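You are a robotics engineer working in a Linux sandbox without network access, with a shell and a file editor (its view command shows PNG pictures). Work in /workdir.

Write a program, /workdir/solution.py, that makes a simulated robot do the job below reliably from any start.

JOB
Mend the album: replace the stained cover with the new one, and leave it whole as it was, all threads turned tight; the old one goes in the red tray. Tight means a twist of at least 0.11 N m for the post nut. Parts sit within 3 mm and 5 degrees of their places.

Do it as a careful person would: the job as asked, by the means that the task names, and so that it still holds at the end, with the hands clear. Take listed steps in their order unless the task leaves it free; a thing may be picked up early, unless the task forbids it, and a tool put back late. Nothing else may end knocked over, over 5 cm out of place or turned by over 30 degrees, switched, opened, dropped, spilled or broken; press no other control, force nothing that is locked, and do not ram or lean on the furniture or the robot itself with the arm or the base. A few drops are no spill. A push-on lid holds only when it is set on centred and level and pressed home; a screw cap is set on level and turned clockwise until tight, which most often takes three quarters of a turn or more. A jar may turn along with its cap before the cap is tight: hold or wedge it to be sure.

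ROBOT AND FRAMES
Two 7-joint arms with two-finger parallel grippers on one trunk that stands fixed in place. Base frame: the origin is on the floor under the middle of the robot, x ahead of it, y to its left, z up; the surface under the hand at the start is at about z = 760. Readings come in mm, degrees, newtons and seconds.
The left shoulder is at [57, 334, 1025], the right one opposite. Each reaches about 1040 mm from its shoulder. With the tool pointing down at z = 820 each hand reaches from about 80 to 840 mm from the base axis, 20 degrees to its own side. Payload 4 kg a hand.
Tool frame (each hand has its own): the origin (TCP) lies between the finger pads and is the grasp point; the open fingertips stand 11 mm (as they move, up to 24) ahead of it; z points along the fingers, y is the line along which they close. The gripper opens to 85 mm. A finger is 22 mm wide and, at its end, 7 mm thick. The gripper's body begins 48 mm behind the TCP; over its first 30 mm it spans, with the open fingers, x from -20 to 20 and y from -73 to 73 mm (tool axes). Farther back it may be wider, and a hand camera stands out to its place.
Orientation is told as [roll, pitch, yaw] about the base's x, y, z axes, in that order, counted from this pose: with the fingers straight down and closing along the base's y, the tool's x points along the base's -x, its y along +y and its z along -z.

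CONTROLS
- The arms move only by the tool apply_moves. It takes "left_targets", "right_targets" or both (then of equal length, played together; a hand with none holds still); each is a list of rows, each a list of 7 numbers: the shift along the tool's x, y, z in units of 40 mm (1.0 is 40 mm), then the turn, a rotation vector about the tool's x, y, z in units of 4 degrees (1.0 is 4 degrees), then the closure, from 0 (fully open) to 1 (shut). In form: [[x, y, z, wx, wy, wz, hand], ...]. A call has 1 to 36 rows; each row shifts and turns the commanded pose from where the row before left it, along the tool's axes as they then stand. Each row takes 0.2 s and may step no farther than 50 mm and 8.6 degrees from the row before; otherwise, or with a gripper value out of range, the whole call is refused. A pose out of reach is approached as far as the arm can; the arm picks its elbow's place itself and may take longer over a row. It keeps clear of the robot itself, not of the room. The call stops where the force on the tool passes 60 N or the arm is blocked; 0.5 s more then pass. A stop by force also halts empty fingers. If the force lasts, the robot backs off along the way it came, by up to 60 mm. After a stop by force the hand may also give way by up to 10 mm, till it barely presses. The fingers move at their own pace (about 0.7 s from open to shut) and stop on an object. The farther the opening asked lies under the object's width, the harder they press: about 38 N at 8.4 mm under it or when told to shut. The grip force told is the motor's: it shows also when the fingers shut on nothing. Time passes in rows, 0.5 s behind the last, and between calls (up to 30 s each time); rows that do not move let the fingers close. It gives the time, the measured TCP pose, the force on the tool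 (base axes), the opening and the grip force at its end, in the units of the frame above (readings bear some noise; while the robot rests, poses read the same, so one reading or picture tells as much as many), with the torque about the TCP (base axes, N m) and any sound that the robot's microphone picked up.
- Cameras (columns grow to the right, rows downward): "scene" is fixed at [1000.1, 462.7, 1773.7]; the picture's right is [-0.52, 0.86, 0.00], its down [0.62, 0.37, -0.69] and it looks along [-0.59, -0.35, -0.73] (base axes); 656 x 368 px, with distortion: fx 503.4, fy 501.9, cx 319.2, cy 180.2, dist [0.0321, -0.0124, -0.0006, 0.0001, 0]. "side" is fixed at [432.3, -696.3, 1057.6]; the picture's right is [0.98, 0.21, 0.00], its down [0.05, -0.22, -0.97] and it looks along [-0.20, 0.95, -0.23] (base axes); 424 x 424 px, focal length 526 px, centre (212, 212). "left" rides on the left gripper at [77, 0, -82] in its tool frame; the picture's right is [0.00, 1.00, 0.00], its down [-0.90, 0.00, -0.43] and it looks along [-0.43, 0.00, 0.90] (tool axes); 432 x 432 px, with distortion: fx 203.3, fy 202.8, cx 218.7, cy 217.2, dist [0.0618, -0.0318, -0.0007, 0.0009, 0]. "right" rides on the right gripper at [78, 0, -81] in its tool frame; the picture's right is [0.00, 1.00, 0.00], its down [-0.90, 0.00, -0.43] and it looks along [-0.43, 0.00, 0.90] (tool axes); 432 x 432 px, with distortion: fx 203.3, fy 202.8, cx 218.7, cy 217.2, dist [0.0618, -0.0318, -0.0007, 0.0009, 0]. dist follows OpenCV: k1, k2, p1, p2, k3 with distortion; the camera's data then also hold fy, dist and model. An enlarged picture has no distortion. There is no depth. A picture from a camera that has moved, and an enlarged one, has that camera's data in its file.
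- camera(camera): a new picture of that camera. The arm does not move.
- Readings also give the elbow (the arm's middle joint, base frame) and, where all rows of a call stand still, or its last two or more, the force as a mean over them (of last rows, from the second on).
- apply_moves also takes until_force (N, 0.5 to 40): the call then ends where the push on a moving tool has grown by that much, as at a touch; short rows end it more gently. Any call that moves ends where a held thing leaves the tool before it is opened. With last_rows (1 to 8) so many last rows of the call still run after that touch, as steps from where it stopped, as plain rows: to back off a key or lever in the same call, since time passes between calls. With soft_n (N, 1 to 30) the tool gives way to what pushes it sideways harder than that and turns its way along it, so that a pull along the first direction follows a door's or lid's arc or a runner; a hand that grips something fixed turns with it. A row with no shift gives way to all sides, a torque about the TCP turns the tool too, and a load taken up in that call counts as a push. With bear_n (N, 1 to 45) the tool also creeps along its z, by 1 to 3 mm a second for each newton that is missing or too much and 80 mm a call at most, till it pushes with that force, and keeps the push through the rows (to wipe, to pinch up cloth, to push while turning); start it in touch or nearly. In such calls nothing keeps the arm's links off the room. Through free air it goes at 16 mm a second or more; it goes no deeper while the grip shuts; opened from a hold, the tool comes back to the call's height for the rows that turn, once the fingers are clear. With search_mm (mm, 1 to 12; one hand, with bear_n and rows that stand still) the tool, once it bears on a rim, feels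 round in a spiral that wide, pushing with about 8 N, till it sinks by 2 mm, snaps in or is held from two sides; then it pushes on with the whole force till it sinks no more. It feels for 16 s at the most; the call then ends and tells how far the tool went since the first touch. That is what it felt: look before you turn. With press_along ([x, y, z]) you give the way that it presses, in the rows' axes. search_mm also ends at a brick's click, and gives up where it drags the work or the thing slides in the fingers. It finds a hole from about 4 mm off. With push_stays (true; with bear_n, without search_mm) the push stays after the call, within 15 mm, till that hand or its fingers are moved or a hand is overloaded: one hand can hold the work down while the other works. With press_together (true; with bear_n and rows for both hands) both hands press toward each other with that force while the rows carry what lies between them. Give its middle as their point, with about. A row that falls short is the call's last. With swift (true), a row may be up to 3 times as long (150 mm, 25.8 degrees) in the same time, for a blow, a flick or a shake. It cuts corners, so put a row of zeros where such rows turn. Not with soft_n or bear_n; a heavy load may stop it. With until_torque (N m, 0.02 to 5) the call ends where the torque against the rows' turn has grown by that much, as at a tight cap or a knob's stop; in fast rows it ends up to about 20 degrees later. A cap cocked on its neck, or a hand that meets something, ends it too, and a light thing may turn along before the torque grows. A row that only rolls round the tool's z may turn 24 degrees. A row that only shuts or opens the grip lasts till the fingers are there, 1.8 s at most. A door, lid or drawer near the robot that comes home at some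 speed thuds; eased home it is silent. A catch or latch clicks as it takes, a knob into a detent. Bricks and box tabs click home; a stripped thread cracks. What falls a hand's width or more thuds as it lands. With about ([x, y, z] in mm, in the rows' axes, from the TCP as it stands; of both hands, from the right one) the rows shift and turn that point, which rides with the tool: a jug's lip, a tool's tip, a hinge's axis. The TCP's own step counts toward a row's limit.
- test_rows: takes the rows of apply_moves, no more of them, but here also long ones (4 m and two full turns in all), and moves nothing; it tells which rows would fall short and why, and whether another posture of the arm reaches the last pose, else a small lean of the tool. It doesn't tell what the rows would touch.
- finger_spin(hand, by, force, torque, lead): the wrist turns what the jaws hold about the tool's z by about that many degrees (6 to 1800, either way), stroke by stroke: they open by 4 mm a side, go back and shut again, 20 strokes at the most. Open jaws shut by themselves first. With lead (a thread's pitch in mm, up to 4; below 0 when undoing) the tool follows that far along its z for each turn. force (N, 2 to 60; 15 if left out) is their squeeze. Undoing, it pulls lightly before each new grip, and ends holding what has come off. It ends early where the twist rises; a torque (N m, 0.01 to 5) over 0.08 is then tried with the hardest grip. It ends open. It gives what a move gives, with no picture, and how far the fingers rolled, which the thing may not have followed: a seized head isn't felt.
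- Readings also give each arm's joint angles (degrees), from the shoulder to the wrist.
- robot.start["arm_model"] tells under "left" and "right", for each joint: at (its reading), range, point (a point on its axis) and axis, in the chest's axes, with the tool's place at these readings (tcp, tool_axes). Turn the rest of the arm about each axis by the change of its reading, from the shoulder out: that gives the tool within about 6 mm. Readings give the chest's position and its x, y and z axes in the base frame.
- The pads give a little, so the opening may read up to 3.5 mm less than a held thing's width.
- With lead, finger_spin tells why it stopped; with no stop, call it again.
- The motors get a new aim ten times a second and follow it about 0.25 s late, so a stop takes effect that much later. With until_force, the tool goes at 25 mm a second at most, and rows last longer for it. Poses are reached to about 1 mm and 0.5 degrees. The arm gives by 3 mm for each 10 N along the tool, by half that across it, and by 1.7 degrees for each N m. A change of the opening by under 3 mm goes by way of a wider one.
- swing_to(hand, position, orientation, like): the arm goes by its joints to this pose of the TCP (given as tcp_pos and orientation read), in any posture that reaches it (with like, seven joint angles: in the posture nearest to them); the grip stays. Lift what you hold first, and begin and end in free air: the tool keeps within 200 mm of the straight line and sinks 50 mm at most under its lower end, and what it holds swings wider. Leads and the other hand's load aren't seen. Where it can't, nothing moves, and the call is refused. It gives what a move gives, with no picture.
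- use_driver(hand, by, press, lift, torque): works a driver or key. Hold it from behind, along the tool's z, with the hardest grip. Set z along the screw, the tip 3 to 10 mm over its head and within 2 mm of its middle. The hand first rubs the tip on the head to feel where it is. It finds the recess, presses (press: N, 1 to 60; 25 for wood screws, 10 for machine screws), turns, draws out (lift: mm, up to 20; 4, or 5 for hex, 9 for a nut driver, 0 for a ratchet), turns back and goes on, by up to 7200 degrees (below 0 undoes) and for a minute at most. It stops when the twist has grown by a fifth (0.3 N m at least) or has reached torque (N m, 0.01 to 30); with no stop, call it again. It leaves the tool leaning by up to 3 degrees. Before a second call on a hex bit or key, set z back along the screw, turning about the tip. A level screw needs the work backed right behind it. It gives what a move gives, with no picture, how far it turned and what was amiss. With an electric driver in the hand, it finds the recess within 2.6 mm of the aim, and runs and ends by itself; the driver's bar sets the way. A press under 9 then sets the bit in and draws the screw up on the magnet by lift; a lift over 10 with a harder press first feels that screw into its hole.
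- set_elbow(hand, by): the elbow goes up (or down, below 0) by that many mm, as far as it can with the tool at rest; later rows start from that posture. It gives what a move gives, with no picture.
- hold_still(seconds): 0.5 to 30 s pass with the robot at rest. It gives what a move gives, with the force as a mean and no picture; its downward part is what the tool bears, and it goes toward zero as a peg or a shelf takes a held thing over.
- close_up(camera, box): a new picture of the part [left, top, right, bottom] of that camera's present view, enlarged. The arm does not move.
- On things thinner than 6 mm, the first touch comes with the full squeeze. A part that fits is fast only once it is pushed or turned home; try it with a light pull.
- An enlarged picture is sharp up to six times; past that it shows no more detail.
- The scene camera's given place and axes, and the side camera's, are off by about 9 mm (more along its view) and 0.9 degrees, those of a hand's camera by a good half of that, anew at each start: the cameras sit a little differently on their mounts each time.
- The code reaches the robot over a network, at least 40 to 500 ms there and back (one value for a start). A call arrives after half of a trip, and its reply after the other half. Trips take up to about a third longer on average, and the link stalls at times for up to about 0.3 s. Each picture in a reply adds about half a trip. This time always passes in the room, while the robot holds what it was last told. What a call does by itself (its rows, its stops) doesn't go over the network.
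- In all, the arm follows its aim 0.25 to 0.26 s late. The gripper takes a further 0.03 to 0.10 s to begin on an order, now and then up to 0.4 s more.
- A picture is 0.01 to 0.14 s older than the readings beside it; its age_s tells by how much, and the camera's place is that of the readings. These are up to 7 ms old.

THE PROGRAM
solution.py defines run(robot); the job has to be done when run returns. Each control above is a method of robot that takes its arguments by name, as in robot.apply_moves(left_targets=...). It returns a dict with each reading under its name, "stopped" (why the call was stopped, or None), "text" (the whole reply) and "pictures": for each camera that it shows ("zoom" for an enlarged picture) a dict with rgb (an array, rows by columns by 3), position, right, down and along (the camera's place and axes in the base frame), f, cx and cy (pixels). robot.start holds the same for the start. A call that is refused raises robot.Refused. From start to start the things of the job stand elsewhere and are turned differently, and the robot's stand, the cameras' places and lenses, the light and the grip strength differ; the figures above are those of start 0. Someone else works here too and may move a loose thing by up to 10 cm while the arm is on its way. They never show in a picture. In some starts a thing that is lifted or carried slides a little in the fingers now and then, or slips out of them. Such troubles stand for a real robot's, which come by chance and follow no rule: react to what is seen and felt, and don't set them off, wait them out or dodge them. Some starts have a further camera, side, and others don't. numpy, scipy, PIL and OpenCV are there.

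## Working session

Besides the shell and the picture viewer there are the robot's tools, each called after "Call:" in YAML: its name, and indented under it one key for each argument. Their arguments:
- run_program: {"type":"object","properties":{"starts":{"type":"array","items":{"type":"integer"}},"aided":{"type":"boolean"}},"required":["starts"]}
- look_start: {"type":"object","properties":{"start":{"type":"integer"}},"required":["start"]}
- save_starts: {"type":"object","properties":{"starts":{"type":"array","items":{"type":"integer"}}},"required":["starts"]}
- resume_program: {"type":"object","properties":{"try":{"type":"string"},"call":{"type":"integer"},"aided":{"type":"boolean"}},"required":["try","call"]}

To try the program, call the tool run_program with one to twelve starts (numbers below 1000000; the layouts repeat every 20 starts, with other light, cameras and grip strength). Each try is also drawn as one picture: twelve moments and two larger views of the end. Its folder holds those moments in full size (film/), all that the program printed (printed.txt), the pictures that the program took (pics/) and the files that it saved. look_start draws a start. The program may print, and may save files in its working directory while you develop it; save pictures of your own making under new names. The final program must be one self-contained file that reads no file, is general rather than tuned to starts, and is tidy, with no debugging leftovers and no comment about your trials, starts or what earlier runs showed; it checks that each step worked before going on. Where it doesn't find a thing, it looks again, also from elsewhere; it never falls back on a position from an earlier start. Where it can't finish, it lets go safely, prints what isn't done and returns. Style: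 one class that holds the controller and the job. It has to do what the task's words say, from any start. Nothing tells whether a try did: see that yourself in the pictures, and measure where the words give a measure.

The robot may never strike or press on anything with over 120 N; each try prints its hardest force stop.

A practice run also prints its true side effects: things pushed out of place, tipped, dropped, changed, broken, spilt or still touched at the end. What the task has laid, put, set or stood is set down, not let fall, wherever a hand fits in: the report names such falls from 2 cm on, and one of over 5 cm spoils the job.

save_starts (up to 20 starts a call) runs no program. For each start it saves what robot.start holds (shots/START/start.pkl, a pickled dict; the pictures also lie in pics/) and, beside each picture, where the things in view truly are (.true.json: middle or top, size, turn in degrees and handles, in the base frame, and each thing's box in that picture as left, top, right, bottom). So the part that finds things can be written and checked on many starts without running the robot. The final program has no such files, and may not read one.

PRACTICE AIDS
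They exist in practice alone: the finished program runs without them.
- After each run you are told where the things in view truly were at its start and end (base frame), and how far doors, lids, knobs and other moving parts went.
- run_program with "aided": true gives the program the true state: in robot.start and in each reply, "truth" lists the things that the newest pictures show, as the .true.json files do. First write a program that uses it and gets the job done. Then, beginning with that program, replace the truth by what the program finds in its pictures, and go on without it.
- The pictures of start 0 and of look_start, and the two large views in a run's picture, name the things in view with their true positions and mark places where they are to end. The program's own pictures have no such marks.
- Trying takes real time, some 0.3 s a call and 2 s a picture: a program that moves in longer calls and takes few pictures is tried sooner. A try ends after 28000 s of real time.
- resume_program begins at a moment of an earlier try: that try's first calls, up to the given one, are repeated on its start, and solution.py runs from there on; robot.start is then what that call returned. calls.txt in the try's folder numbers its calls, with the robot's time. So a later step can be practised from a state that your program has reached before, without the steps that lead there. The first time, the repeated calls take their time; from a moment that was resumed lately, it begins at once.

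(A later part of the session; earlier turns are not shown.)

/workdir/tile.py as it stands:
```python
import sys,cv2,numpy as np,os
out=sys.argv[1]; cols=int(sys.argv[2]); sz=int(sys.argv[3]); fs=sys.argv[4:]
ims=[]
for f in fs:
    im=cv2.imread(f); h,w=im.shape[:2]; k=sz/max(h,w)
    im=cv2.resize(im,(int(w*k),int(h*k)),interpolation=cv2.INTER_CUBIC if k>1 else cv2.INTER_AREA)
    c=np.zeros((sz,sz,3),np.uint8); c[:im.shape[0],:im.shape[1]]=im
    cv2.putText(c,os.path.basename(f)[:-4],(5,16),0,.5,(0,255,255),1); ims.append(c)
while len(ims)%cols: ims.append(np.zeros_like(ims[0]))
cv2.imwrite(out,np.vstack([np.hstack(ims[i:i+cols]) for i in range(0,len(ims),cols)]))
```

Call:
run_program:
  starts: [21,22,23,24,25,26,27,28]
  aided: true

```text
start 21: the program ran to its end; ended at 41 s after 38 calls; force stops 0; side effects: none; picture: runs/008_start21/film.png
truly, at the start (base frame, mm): album middle [528.0, 35.0, 784.0], turned -85.0 degrees; new cover middle [447.0, 220.0, 777.0], turned -82.0 degrees; spine strip middle [523.0, 78.0, 796.0], turned -85.0 degrees; post nut middle [482.0, 74.0, 805.0], turned -85.0 degrees; post nut middle [565.0, 82.0, 805.0], turned -85.0 degrees; stained cover middle [528.0, 35.0, 787.0], turned -85.0 degrees; red tray top [477.0, -170.0, 764.0], turned -90.0 degrees; red tray middle [477.0, -170.0, 771.0], turned -90.0 degrees; cover rest middle [447.0, 220.0, 766.0], turned 8.0 degrees; blank board middle [715.0, -80.0, 761.0], turned 2.0 degrees; cover board middle [715.0, 170.0, 761.0], turned -87.0 degrees; blank board middle [720.0, 20.0, 761.0], turned -3.0 degrees; pencil middle [845.0, -50.0, 764.0], turned 82.0 degrees; bone folder middle [825.0, 239.0, 763.0], turned -82.0 degrees
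truly, at the end (base frame, mm): album middle [528.0, 35.0, 784.0], turned -85.0 degrees; new cover middle [448.0, 220.0, 777.0], turned -82.0 degrees; spine strip middle [523.0, 78.0, 796.0], turned -85.0 degrees; post nut middle [482.0, 74.0, 805.0], turned -85.0 degrees; post nut middle [565.0, 82.0, 805.0], turned -85.0 degrees; stained cover middle [528.0, 35.0, 787.0], turned -85.0 degrees; red tray top [477.0, -170.0, 764.0], turned -90.0 degrees; cover rest middle [447.0, 220.0, 766.0], turned 8.0 degrees; cover board middle [715.0, 170.0, 761.0], turned -87.0 degrees; blank board middle [720.0, 20.0, 761.0], turned -3.0 degrees; bone folder middle [825.0, 239.0, 763.0], turned -82.0 degrees; red tray middle [477.0, -170.0, 771.0], turned -90.0 degrees; eraser middle [830.0, 110.0, 766.0], turned -70.0 degrees; blank board middle [715.0, -80.0, 761.0], turned 2.0 degrees
[([0, -43, 23], 0, 0, 24.7), ([0, -42, 23], 0, 0, 24.7), ([0, -42, 23], 0, 0, 24.7), ([1, -43, 23], 0, 0, 24.7), ([1, -43, 23], 0, 0, 24.7)]

start 22: the program ran to its end; ended at 44 s after 38 calls; force stops 0; side effects: none; picture: runs/008_start22/film.png
truly, at the start (base frame, mm): album middle [388.0, 83.0, 784.0], turned -55.0 degrees; new cover middle [431.0, 265.0, 777.0], turned -68.0 degrees; spine strip middle [363.0, 118.0, 796.0], turned -55.0 degrees; post nut middle [329.0, 94.0, 805.0], turned -55.0 degrees; post nut middle [398.0, 142.0, 805.0], turned -55.0 degrees; stained cover middle [388.0, 83.0, 787.0], turned -55.0 degrees; red tray top [377.0, -120.0, 764.0], turned -90.0 degrees; red tray middle [377.0, -120.0, 771.0], turned -90.0 degrees; cover board middle [615.0, 220.0, 761.0], turned -87.0 degrees; blank board middle [615.0, -30.0,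 761.0], turned 2.0 degrees; blank board middle [620.0, 70.0, 761.0], turned -3.0 degrees; bone folder middle [725.0, 288.0, 763.0], turned -82.0 degrees; eraser middle [730.0, 160.0, 766.0], turned -70.0 degrees; pencil middle [745.0, 0.0, 764.0], turned 82.0 degrees; red thread end middle [754.0, -212.0, 763.0]
truly, at the end (base frame, mm): album middle [388.0, 83.0, 784.0], turned -55.0 degrees; new cover middle [431.0, 266.0, 777.0], turned -68.0 degrees; spine strip middle [363.0, 118.0, 796.0], turned -55.0 degrees; post nut middle [329.0, 94.0, 805.0], turned -55.0 degrees; post nut middle [398.0, 142.0, 805.0], turned -55.0 degrees; stained cover middle [388.0, 83.0, 787.0], turned -55.0 degrees; red tray top [377.0, -120.0, 764.0], turned -90.0 degrees; cover board middle [615.0, 220.0, 761.0], turned -87.0 degrees; bone folder middle [725.0, 288.0, 763.0], turned -82.0 degrees; blank board middle [620.0, 70.0, 761.0], turned -3.0 degrees; eraser middle [730.0, 160.0, 766.0], turned -70.0 degrees; blank board middle [615.0, -30.0, 761.0], turned 2.0 degrees; red thread middle [618.0, -551.0, 763.0]; red thread tail middle [608.0, -571.0, 763.0]; red tray middle [377.0, -120.0, 771.0], turned -90.0 degrees; ruler middle [795.0, 100.0, 761.0], turned -88.0 degrees
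[([0, -43, 24], 0, 0, 24.7), ([0, -42, 24], 0, 0, 24.7), ([0, -43, 23], 0, 0, 24.7), ([-1, -42, 23], 0, 0, 24.7), ([-1, -42, 23], 0, 0, 24.7)]

start 23: the program ran to its end; ended at 39 s after 35 calls; force stops 0; side effects: none; picture: runs/008_start23/film.png
truly, at the start (base frame, mm): album middle [488.0, -36.0, 784.0], turned -104.0 degrees; new cover middle [545.0, 131.0, 777.0], turned -105.0 degrees; spine strip middle [499.0, 6.0, 796.0], turned -104.0 degrees; post nut middle [458.0, 16.0, 805.0], turned -104.0 degrees; post nut middle [540.0, -4.0, 805.0], turned -104.0 degrees; stained cover middle [488.0, -36.0, 787.0], turned -104.0 degrees; red tray top [477.0, -220.0, 764.0], turned -90.0 degrees; red tray middle [477.0, -220.0, 771.0], turned -90.0 degrees; cover rest middle [545.0, 131.0, 766.0], turned -15.0 degrees; cover board middle [715.0, 120.0, 761.0], turned -87.0 degrees; blank board middle [715.0, -130.0, 761.0], turned 2.0 degrees; blank board middle [720.0, -30.0, 761.0], turned -3.0 degrees; bone folder middle [825.0, 188.0, 763.0], turned -82.0 degrees
truly, at the end (base frame, mm): album middle [488.0, -36.0, 784.0], turned -104.0 degrees; new cover middle [546.0, 131.0, 777.0], turned -105.0 degrees; spine strip middle [499.0, 6.0, 796.0], turned -104.0 degrees; post nut middle [458.0, 16.0, 805.0], turned -104.0 degrees; post nut middle [540.0, -4.0, 805.0], turned -104.0 degrees; stained cover middle [488.0, -36.0, 787.0], turned -104.0 degrees; red tray top [477.0, -220.0, 764.0], turned -90.0 degrees; cover rest middle [545.0, 131.0, 766.0], turned -15.0 degrees; cover board middle [715.0, 120.0, 761.0], turned -87.0 degrees; blank board middle [720.0, -30.0, 761.0], turned -3.0 degrees; bone folder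 middle [825.0, 188.0, 763.0], turned -82.0 degrees; eraser middle [830.0, 60.0, 766.0], turned -70.0 degrees; blank board middle [715.0, -130.0, 761.0], turned 2.0 degrees; red tray middle [477.0, -220.0, 771.0], turned -90.0 degrees; ruler middle [895.0, 0.0, 761.0], turned -88.0 degrees; pencil middle [845.0, -100.0, 764.0], turned 82.0 degrees
[([0, -42, 22], 0, 0, 24.8), ([-1, -42, 23], 0, 0, 24.8), ([0, -42, 23], 0, 0, 24.8), ([-1, -42, 23], 0, 0, 24.8), ([0, -43, 23], 0, 0, 24.8)]

start 24: the program ran to its end; ended at 55 s after 36 calls; force stops 0; side effects: none; picture: runs/008_start24/film.png
truly, at the start (base frame, mm): album middle [374.0, 111.0, 784.0], turned -84.0 degrees; new cover middle [333.0, 252.0, 777.0], turned -92.0 degrees; spine strip middle [370.0, 154.0, 796.0], turned -84.0 degrees; post nut middle [328.0, 150.0, 805.0], turned -84.0 degrees; post nut middle [411.0, 158.0, 805.0], turned -84.0 degrees; stained cover middle [374.0, 111.0, 787.0], turned -84.0 degrees; red tray top [377.0, -120.0, 764.0], turned -90.0 degrees; red tray middle [377.0, -120.0, 771.0], turned -90.0 degrees; cover rest middle [333.0, 252.0, 766.0], turned -2.0 degrees; blank board middle [615.0, -30.0, 761.0], turned 2.0 degrees; blank board middle [620.0, 70.0, 761.0], turned -3.0 degrees; cover board middle [615.0, 220.0, 761.0], turned -87.0 degrees; bone folder middle [725.0, 288.0, 763.0], turned -82.0 degrees
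truly, at the end (base frame, mm): album middle [374.0, 111.0, 784.0], turned -84.0 degrees; new cover middle [334.0, 252.0, 777.0], turned -92.0 degrees; spine strip middle [370.0, 154.0, 796.0], turned -84.0 degrees; post nut middle [328.0, 150.0, 805.0], turned -84.0 degrees; post nut middle [411.0, 158.0, 805.0], turned -84.0 degrees; stained cover middle [374.0, 111.0, 787.0], turned -84.0 degrees; red tray top [377.0, -120.0, 764.0], turned -90.0 degrees; cover rest middle [333.0, 252.0, 766.0], turned -2.0 degrees; cover board middle [615.0, 220.0, 761.0], turned -87.0 degrees; blank board middle [620.0, 70.0, 761.0], turned -3.0 degrees; bone folder middle [725.0, 288.0, 763.0], turned -82.0 degrees; red thread middle [618.0, -551.0, 763.0]; red thread tail middle [608.0, -571.0, 763.0]; red tray middle [377.0, -120.0, 771.0], turned -90.0 degrees; eraser middle [730.0, 160.0, 766.0], turned -70.0 degrees; blank board middle [615.0, -30.0, 761.0], turned 2.0 degrees
[([0, -43, 23], 0, 0, 24.9), ([0, -43, 24], 0, 0, 24.9), ([0, -43, 24], 0, 0, 24.9), ([1, -43, 23], 0, 0, 24.9), ([0, -43, 23], 0, 0, 24.9)]

start 25: the program ran to its end; ended at 47 s after 35 calls; force stops 0; side effects: none; picture: runs/008_start25/film.png
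truly, at the start (base frame, mm): album middle [412.0, 16.0, 784.0], turned -125.0 degrees; new cover middle [378.0, 227.0, 777.0], turned -101.0 degrees; spine strip middle [436.0, 52.0, 796.0], turned -125.0 degrees; post nut middle [402.0, 76.0, 805.0], turned -125.0 degrees; post nut middle [471.0, 28.0, 805.0], turned -125.0 degrees; stained cover middle [412.0, 16.0, 787.0], turned -125.0 degrees; red tray top [377.0, -170.0, 764.0], turned -90.0 degrees; red tray middle [377.0, -170.0, 771.0], turned -90.0 degrees; blank board middle [615.0, -80.0, 761.0], turned 2.0 degrees; cover rest middle [378.0, 227.0, 766.0], turned -11.0 degrees; blank board middle [620.0, 20.0, 761.0], turned -3.0 degrees; thread roll middle [802.0, -227.0, 783.0], turned -78.0 degrees; pencil middle [745.0, -50.0, 764.0], turned 82.0 degrees; cover board middle [615.0, 170.0, 761.0], turned -87.0 degrees; bone folder middle [725.0, 238.0, 763.0], turned -82.0 degrees; awl middle [716.0, -570.0, 771.0], turned -105.0 degrees
truly, at the end (base frame, mm): album middle [412.0, 16.0, 784.0], turned -125.0 degrees; new cover middle [378.0, 227.0, 777.0], turned -101.0 degrees; spine strip middle [436.0, 52.0, 796.0], turned -125.0 degrees; post nut middle [402.0, 76.0, 805.0], turned -125.0 degrees; post nut middle [471.0, 28.0, 805.0], turned -125.0 degrees; stained cover middle [412.0, 16.0, 787.0], turned -125.0 degrees; red tray top [377.0, -170.0, 764.0], turned -90.0 degrees; cover rest middle [378.0, 227.0, 766.0], turned -11.0 degrees; cover board middle [615.0, 170.0, 761.0], turned -87.0 degrees; bone folder middle [725.0, 238.0, 763.0], turned -82.0 degrees; blank board middle [620.0, 20.0, 761.0], turned -3.0 degrees; eraser middle [730.0, 110.0, 766.0], turned -70.0 degrees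; red tray middle [377.0, -170.0, 771.0], turned -90.0 degrees; blank board middle [615.0, -80.0, 761.0], turned 2.0 degrees; red thread middle [618.0, -601.0, 763.0]; red thread tail middle [608.0, -621.0, 763.0]
[([0, -42, 23], 0, 0, 24.6), ([1, -43, 23], 0, 0, 24.6), ([0, -42, 23], 0, 0, 24.6), ([1, -43, 23], 0, 0, 24.6), ([1, -42, 23], 0, 0, 24.6)]

start 26: the program ran to its end; ended at 56 s after 38 calls; force stops 0; side effects: none; picture: runs/008_start26/film.png
truly, at the start (base frame, mm): album middle [385.0, 77.0, 784.0], turned -87.0 degrees; new cover middle [341.0, 215.0, 777.0], turned -94.0 degrees; spine strip middle [383.0, 120.0, 796.0], turned -87.0 degrees; post nut middle [341.0, 118.0, 805.0], turned -87.0 degrees; post nut middle [425.0, 122.0, 805.0], turned -87.0 degrees; stained cover middle [385.0, 77.0, 787.0], turned -87.0 degrees; red tray top [377.0, -120.0, 764.0], turned -90.0 degrees; blank board middle [615.0, -30.0, 761.0], turned 2.0 degrees; red tray middle [377.0, -120.0, 771.0], turned -90.0 degrees; blank board middle [620.0, 70.0, 761.0], turned -3.0 degrees; pencil middle [745.0, 0.0, 764.0], turned 82.0 degrees; thread roll middle [802.0, -177.0, 783.0], turned -78.0 degrees; cover board middle [615.0, 220.0, 761.0], turned -87.0 degrees; cover rest middle [341.0, 215.0, 766.0], turned -4.0 degrees; eraser middle [730.0, 160.0, 766.0], turned -70.0 degrees; bone folder middle [725.0, 288.0, 763.0], turned -82.0 degrees
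truly, at the end (base frame, mm): album middle [385.0, 77.0, 784.0], turned -87.0 degrees; new cover middle [341.0, 215.0, 777.0], turned -94.0 degrees; spine strip middle [383.0, 120.0, 796.0], turned -87.0 degrees; post nut middle [341.0, 118.0, 805.0], turned -87.0 degrees; post nut middle [425.0, 122.0, 805.0], turned -87.0 degrees; stained cover middle [385.0, 77.0, 787.0], turned -87.0 degrees; red tray top [377.0, -120.0, 764.0], turned -90.0 degrees; cover rest middle [341.0, 215.0, 766.0], turned -4.0 degrees; cover board middle [615.0, 220.0, 761.0], turned -87.0 degrees; blank board middle [620.0, 70.0, 761.0], turned -3.0 degrees; red tray middle [377.0, -120.0, 771.0], turned -90.0 degrees; bone folder middle [725.0, 288.0, 763.0], turned -82.0 degrees; blank board middle [615.0, -30.0, 761.0], turned 2.0 degrees; eraser middle [730.0, 160.0, 766.0], turned -70.0 degrees; red thread middle [618.0, -551.0, 763.0]; red thread tail middle [608.0, -571.0, 763.0]
[([0, -43, 23], 0, 0, 24.8), ([0, -42, 24], 0, 0, 24.8), ([-1, -43, 24], 0, 0, 24.8), ([0, -42, 23], 0, 0, 24.8), ([0, -42, 23], 0, 0, 24.8)]

start 27: the program ran to its end; ended at 38 s after 35 calls; force stops 0; side effects: none; picture: runs/008_start27/film.png
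truly, at the start (base frame, mm): album middle [418.0, 114.0, 784.0], turned -102.0 degrees; new cover middle [449.0, 291.0, 777.0], turned -66.0 degrees; spine strip middle [426.0, 156.0, 796.0], turned -102.0 degrees; post nut middle [385.0, 164.0, 805.0], turned -102.0 degrees; post nut middle [468.0, 147.0, 805.0], turned -102.0 degrees; stained cover middle [418.0, 114.0, 787.0], turned -102.0 degrees; red tray top [427.0, -70.0, 764.0], turned -90.0 degrees; red tray middle [427.0, -70.0, 771.0], turned -90.0 degrees; blank board middle [665.0, 20.0, 761.0], turned 2.0 degrees; blank board middle [670.0, 120.0, 761.0], turned -3.0 degrees; pencil middle [795.0, 50.0, 764.0], turned 82.0 degrees; thread roll middle [852.0, -127.0, 783.0], turned -78.0 degrees; cover board middle [665.0, 270.0, 761.0], turned -87.0 degrees
truly, at the end (base frame, mm): album middle [418.0, 114.0, 784.0], turned -102.0 degrees; new cover middle [462.0, 310.0, 777.0], turned -72.0 degrees; spine strip middle [426.0, 156.0, 796.0], turned -102.0 degrees; post nut middle [385.0, 164.0, 805.0], turned -102.0 degrees; post nut middle [468.0, 147.0, 805.0], turned -102.0 degrees; stained cover middle [418.0, 114.0, 787.0], turned -102.0 degrees; red tray top [427.0, -70.0, 764.0], turned -90.0 degrees; cover rest middle [449.0, 291.0, 766.0], turned 24.0 degrees; cover board middle [665.0, 270.0, 761.0], turned -87.0 degrees; blank board middle [670.0, 120.0, 761.0], turned -3.0 degrees; bone folder middle [775.0, 339.0, 763.0], turned -82.0 degrees; eraser middle [780.0, 210.0, 766.0], turned -70.0 degrees; blank board middle [665.0, 20.0, 761.0], turned 2.0 degrees; red tray middle [427.0, -70.0, 771.0], turned -90.0 degrees; red thread tail middle [658.0, -521.0, 763.0]; red thread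 middle [668.0, -501.0, 763.0]
MOVED c_3 32.4 cover rest ([449.0, 291.0, 766.0], 24.0, 0) ([449.0, 290.0, 766.0], 24.0, 0)
STOP 32.4 [454.4, 364.2, 835.7] [0.1, 0.0, 23.9] F [-0.1, -0.6, 0.8] T 0.03 op 0.1 19.7 j7 105.9 [80.0, -360.0] ['stopped in row 5 (left hand): the held thing left the tool; the commanded pose is now the measured one']
[([0, -43, 23], 0, 0, 24.6), ([1, -43, 23], 0, 0, 24.6), ([1, -42, 23], 0, 0, 24.6), ([12, -55, 59], 0, -1, 0.1), ([-24, -34, 58], 0, -1, 0.1)]

start 28: the program ran to its end; ended at 44 s after 36 calls; force stops 0; side effects: none; picture: runs/008_start28/film.png
truly, at the start (base frame, mm): album middle [419.0, 64.0, 784.0], turned -92.0 degrees; new cover middle [375.0, 227.0, 777.0], turned -118.0 degrees; spine strip middle [420.0, 107.0, 796.0], turned -92.0 degrees; post nut middle [378.0, 109.0, 805.0], turned -92.0 degrees; post nut middle [462.0, 105.0, 805.0], turned -92.0 degrees; stained cover middle [419.0, 64.0, 787.0], turned -92.0 degrees; red tray top [377.0, -170.0, 764.0], turned -90.0 degrees; red tray middle [377.0, -170.0, 771.0], turned -90.0 degrees; blank board middle [615.0, -80.0, 761.0], turned 2.0 degrees; cover board middle [615.0, 170.0, 761.0], turned -87.0 degrees; blank board middle [620.0, 20.0, 761.0], turned -3.0 degrees; bone folder middle [725.0, 238.0, 763.0], turned -82.0 degrees; pencil middle [745.0, -50.0, 764.0], turned 82.0 degrees
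truly, at the end (base frame, mm): album middle [419.0, 64.0, 784.0], turned -92.0 degrees; new cover middle [375.0, 227.0, 777.0], turned -118.0 degrees; spine strip middle [420.0, 107.0, 796.0], turned -92.0 degrees; post nut middle [378.0, 109.0, 805.0], turned -92.0 degrees; post nut middle [462.0, 105.0, 805.0], turned -92.0 degrees; stained cover middle [419.0, 64.0, 787.0], turned -92.0 degrees; red tray top [377.0, -170.0, 764.0], turned -90.0 degrees; cover board middle [615.0, 170.0, 761.0], turned -87.0 degrees; bone folder middle [725.0, 238.0, 763.0], turned -82.0 degrees; blank board middle [620.0, 20.0, 761.0], turned -3.0 degrees; eraser middle [730.0, 110.0, 766.0], turned -70.0 degrees; red tray middle [377.0, -170.0, 771.0], turned -90.0 degrees; blank board middle [615.0, -80.0, 761.0], turned 2.0 degrees; red thread middle [618.0, -601.0, 763.0]; red thread tail middle [608.0, -621.0, 763.0]
[([-1, -43, 23], 0, 0, 24.7), ([0, -42, 24], 0, 0, 24.7), ([-1, -42, 23], 0, 0, 24.7), ([0, -42, 24], 0, 0, 24.7), ([-1, -42, 23], 0, 0, 24.7)]
```

```bash
cd /workdir
cat > geo.py <<'E'
import pickle,numpy as np,cv2
from scipy.spatial.transform import Rotation as Rot
def load(f): return pickle.load(open(f,'rb'))
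def ortho(pic,c,yaw,z,xr,yr,k):
    xs=np.arange(xr[0],xr[1],1/k); ys=np.arange(yr[0],yr[1],1/k)
    X,Y=np.meshgrid(xs,ys); R=Rot.from_euler('z',yaw,degrees=True).as_matrix()
    P=np.stack([X,Y,0*X],-1)@R.T+[c[0],c[1],z]-pic['position']
    u=P@pic['right']/(P@pic['along'])*pic['f']+pic['cx']; v=P@pic['down']/(P@pic['along'])*pic['f']+pic['cy']
    return cv2.remap(pic['rgb'],u.astype('f4'),v.astype('f4'),cv2.INTER_CUBIC)
if __name__=='__main__':
    ims=[]
    for n,z in(('cal0',775),('cal2',775)):
        d=load(f'runs/007_start0/v_{n}.pkl'); a=np.radians(-9)
        ims.append(ortho(d['pic'],[362-43*np.sin(a),274+43*np.cos(a)],-9,z,(-90,90),(-110,30),5))
    im=np.hstack(ims)
    for i in range(0,im.shape[1],50): im[:8,i]=255
    for i in range(0,im.shape[0],50): im[i,:8]=255
    cv2.imwrite('t.png',im[:,:,::-1])
E
python3 geo.py
```

```text
(no output)
```

View /workdir/t.png

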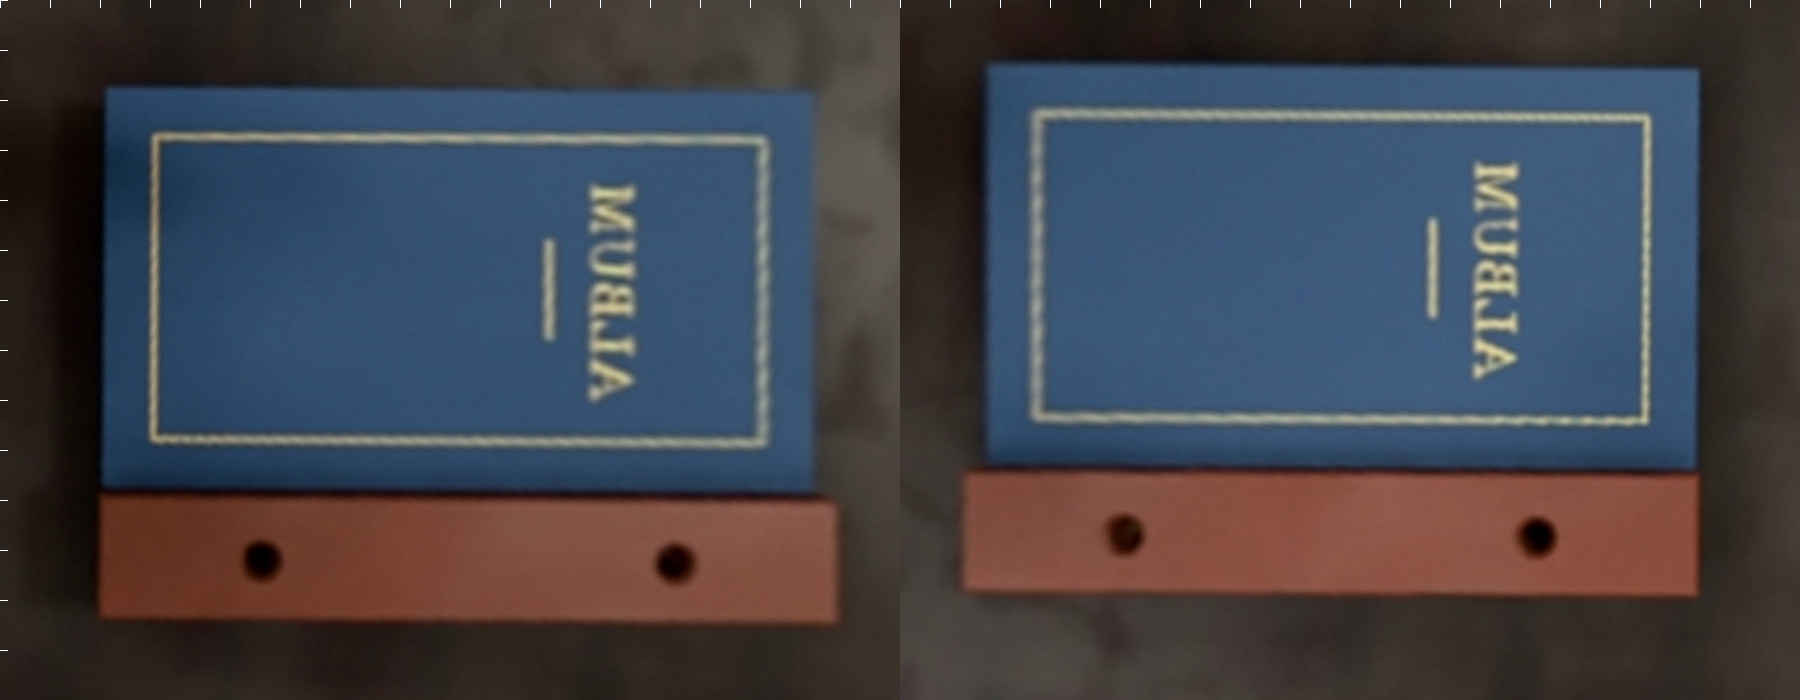

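```bash
cd /workdir; cat > fit0.py <<'E'
import numpy as np,cv2,glob
from geo import *
from scipy.optimize import least_squares
def rz(a): return Rot.from_euler('z',a,degrees=True).as_matrix()
def seg(a,b,n): 
    a,b=np.array(a,float),np.array(b,float); t=(np.arange(n)+.5)/n
    return a+np.outer(t*.94+.03,b-a),np.tile((b-a)/np.linalg.norm(b-a),(n,1))
def circ(c,r,n=16):
    a=np.arange(n)*2*np.pi/n; return np.array(c)+r*np.c_[np.cos(a),np.sin(a),0*a],np.c_[-np.sin(a),np.cos(a),0*a]
def model(q):
    x0,x1,y0,y1,zf,hx,hr,zb,by0,by1,hy=q
    L=[(seg([x0,y0,zf],[x1,y0,zf],30),1),(seg([x0,y1,zf],[x1,y1,zf],30),1),(seg([x0,y0,zf],[x0,y1,zf],20),1),(seg([x1,y0,zf],[x1,y1,zf],20),1),
       (seg([-75,-98,zf],[75,-98,zf],20),0),(seg([-75,-98,zf],[-75,-14,zf],12),0),(seg([75,-98,zf],[75,-14,zf],12),0),
       (seg([-75,by1,11],[75,by1,11],20),0),(seg([-75,by0,11],[75,by0,11],20),0),(seg([-75,-12,11],[-75,12,11],5),0),(seg([75,-12,11],[75,12,11],5),0),
       (circ([hx,hy,11],hr),0),(circ([-hx,hy,11],hr),0)]
    return np.vstack([l[0][0] for l in L]),np.vstack([l[0][1] for l in L]),np.concatenate([[l[1]]*len(l[0][0]) for l in L]),np.concatenate([[i]*len(l[0][0]) for i,l in enumerate(L)])
def proj(pic,cal,W):
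    A=np.array([pic['right'],pic['down'],pic['along']]); Q=((W-pic['position'])@A.T-cal[:3])@Rot.from_rotvec(cal[3:6]/57.3).as_matrix().T
    return Q[:,:2]/Q[:,2:]*pic['f']*(1+cal[6]/100)+[pic['cx']-.5,pic['cy']-.5]
def measure(pic,uv,n,kind,r):
    s=np.arange(-r-3,r+3.01,.25); t=n[:,::-1]*[1,-1]; im=pic['rgb'].astype('f4')/255
    pr=sum(cv2.remap(im,*[(uv[:,None,k]+s*n[:,None,k]+o*t[:,None,k]).astype('f4') for k in(0,1)],cv2.INTER_LINEAR) for o in(-1,0,1))/3
    from scipy.ndimage import gaussian_filter1d as gf
    st=np.linalg.norm(gf(pr,3,1,1),axis=2); ri=-gf(pr[...,0],4,1,2)*6
    sc=np.where(kind[:,None]==1,ri,st)[:,12:-12]; s=s[12:-12]; i=sc.argmax(1); j=np.clip(i,1,len(s)-2); a,b,c=[sc[np.arange(len(j)),j+k] for k in(-1,0,1)]
    ok=(i==j)&(b>.004)&(uv.min(1)>4)&(uv.max(1)<427)
    return uv+n*(s[j]+.125*(a-c)/np.minimum(a-2*b+c,-1e-9))[:,None],ok
if __name__=='__main__':
  q=np.array([-64.5,64.5,-87.5,-22.5,3,42,4,11,-12,12,0])
  for run in sorted(glob.glob('runs/008*'))+['runs/007_start0']:
    D=[load(f) for f in sorted(glob.glob(run+'/v_cal*.pkl')+glob.glob(run+'/v_above.pkl')+glob.glob(run+'/v_pre.pkl'))]
    t=[t for t in D[0]['truth'] if t['name']=='new cover'][0]; yaw=t['yaw']+90; c=np.array(t['centre'])+rz(yaw)@[0,43,0]
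    x=np.r_[c[:2],yaw,np.zeros(7),q]
    def W(x): P,T,k,g=model(x[10:]); R=rz(x[2]); return P@R.T+[x[0],x[1],772],T@R.T,k,g
    # init from blue corners
    def res0(y):
        out=[]
        for d,m in zip(D[:3],M):
            uv=proj(d['pic'],np.r_[y[3:9],0],np.array([[-75,-98,3],[75,-98,3],[75,-12,3],[-75,-12,3]])@rz(y[2]).T+[y[0],y[1],772])
            out+= [m[np.linalg.norm(m-u,axis=1).argmin()]-u for u in uv]
        return np.r_[np.ravel(out),y[3:6]/5,y[6:9]/.5]
    M=[]
    for d in D[:3]:
        im=d['pic']['rgb'].astype(int); b=(im[...,2]>1.25*im[...,0]+5).astype('u1'); cs=max(cv2.findContours(b,0,2)[0],key=cv2.contourArea); M.append(cv2.approxPolyDP(cv2.convexHull(cs),8,True)[:,0].astype(float))
    x[:9]=least_squares(res0,x[:9],loss='soft_l1').x
    for it,r in enumerate((6,5,3,2,2,1.5)):
        w,T,k,g=W(x); obs=[]
        for d in (D[:3] if it<2 else D):
            uv=proj(d['pic'],x[3:10],w); t=proj(d['pic'],x[3:10],w+T*.1)-uv; n=t[:,::-1]*[1,-1]; n/=np.linalg.norm(n,axis=1)[:,None]
            obs.append((d['pic'],n,*measure(d['pic'],uv,n,k,r)))
        def res(x):
            w=W(x)[0]
            return np.concatenate([((proj(p,x[3:10],w)-m)*n).sum(1)[ok] for p,n,m,ok in obs]+[x[3:6]/50,x[6:9]/5,[x[9]*(.1 if it>3 else 10)],(x[10:]-q)*(.05 if it>1 else 3)])
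        o=least_squares(res,x,loss='cauchy',f_scale=.3); x=o.x
    np.set_printoptions(precision=2,suppress=True,linewidth=200)
    print(run[-2:],x[:3]-np.r_[c[:2],yaw],x[3:10],x[10:],'med %.2f'%np.median(abs(o.fun)))
E
python3 fit0.py
```

```text
21 [  7.85  -0.46 -11.28] [34.03 11.42 -6.92  0.27 11.46 -7.43 -0.42] [-65.58  63.14 -87.76 -22.42  13.56  39.27   4.29  11.   -10.92  13.43  -2.44] med 0.16
22 [ 0.24  1.07 -0.82] [ 1.61 -4.8   6.17 -0.64  0.93 -0.28 -0.7 ] [-64.44  64.28 -87.73 -23.54   4.2   42.12   3.68  11.   -12.44  12.07  -0.06] med 0.14
23 [  9.22  -4.68 -13.21] [ 33.25   9.95 -13.17  -0.42  10.16 -10.03   7.04] [-65.16  63.58 -87.38 -22.82   7.02  39.93   4.98  11.   -11.28  12.8   -6.67] med 0.15
24 [ 3.74 -5.16 -1.84] [  3.17 -11.37  -8.94   3.58   1.85  -1.49   1.17] [-65.63  63.52 -87.69 -21.67   4.06  42.33  -0.    11.   -10.44  14.16  -0.78] med 0.21
25 [-0.42  0.24  0.26] [ 0.87  0.66  5.51 -0.44  0.47  0.06 -0.49] [-64.36  64.24 -87.7  -23.63   4.    42.25   3.74  11.   -12.61  11.7    0.05] med 0.14
26 [0.39 0.63 0.1 ] [-2.03  8.2  -6.46  0.5   0.25  0.22 -0.87] [-64.37  64.23 -87.69 -23.6    3.82  42.86  -0.    11.   -12.55  11.72  -3.6 ] med 0.11
27 [ 0.18 -0.11 -0.03] [-2.35  1.92 -7.68  0.11 -0.34  0.31 -0.54] [-64.53  64.32 -87.76 -23.57   3.84  42.12   3.71  11.   -12.64  11.89  -0.2 ] med 0.10
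28 [ 4.34 -6.94 -3.9 ] [ 0.18  5.65 -1.76 -0.39  1.66 -3.98 -1.51] [-64.62  64.34 -87.76 -23.61  11.28  37.82   4.59  11.   -13.19  15.03  -0.13] med 0.11
t0 [ 4.29 -0.16 -5.54] [  5.63   1.16 -11.69  -0.29   2.96  -5.19  -0.51] [-64.44  64.22 -87.61 -23.54   3.43  42.13   3.73  11.   -12.81  11.71  -0.02] med 0.09
```

```bash
cd /workdir
python3 tile.py t.png 6 320 runs/008_start2*/v_alb.png runs/008_start2*/v_albz.png runs/008_start2[1-8]/v_over.png
cat > col.py <<'E'
from geo import *
import glob
from fit0 import rz
np.set_printoptions(precision=2,suppress=True,linewidth=200)
for run in sorted(glob.glob('runs/008*'))+['runs/007_start0']:
    d=load(run+'/v_over.pkl'); p=d['pic']; T={t['name']:t for t in d['truth']}
    def col(n,off,z):
        t=T[n]; c=np.array(t['centre'])+rz(t['yaw']+90)@[*off,0]; return np.median(ortho(p,c,0,z,(-3,3),(-3,3),1).reshape(-1,3),0).astype(int)
    print(run[-2:],'blue',col('new cover',(-20,-10),776),'bar',col('new cover',(0,43),783),'tray',col('red tray',(0,0),764),'stain',col('stained cover',(-15,-10),786),'strip',col('spine strip',(0,0),799),'table',col('red tray',(0,100),760),col('red tray',(125,60),760))
E
python3 col.py
```

```text
21 blue [ 93 126 168] bar [188 117  99] tray [255 118 111] stain [231 216 178] strip [255 219 182] table [86 76 70] [111 102  96]
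22 blue [ 60  94 139] bar [120  70  59] tray [191  80  78] stain [160 160 137] strip [199 175 140] table [53 52 54] [74 74 76]
23 blue [ 92 113 143] bar [176 100  77] tray [236  96  82] stain [215 183 136] strip [236 187 143] table [85 72 63] [101  88  77]
24 blue [ 90 119 168] bar [176 110 103] tray [223 110 108] stain [203 185 155] strip [220 186 156] table [88 80 81] [105  96  97]
25 blue [ 69  96 135] bar [137  78  65] tray [217  84  77] stain [193 175 141] strip [229 189 153] table [66 58 57] [85 76 73]
26 blue [ 89 117 161] bar [175 104  90] tray [254 109 100] stain [205 190 161] strip [255 209 165] table [88 75 72] [108  97  93]
27 blue [101 126 165] bar [189 108  89] tray [247 113 105] stain [234 203 158] strip [253 203 163] table [94 80 74] [119 104  97]
28 blue [ 80 113 158] bar [156  97  82] tray [226  98  92] stain [201 196 166] strip [235 206 171] table [78 73 70] [86 82 80]
t0 blue [35 63 93] bar [105  50  34] tray [170  52  40] stain [155 137  95] strip [217 174 117] table [31 24 19] [53 44 37]
```

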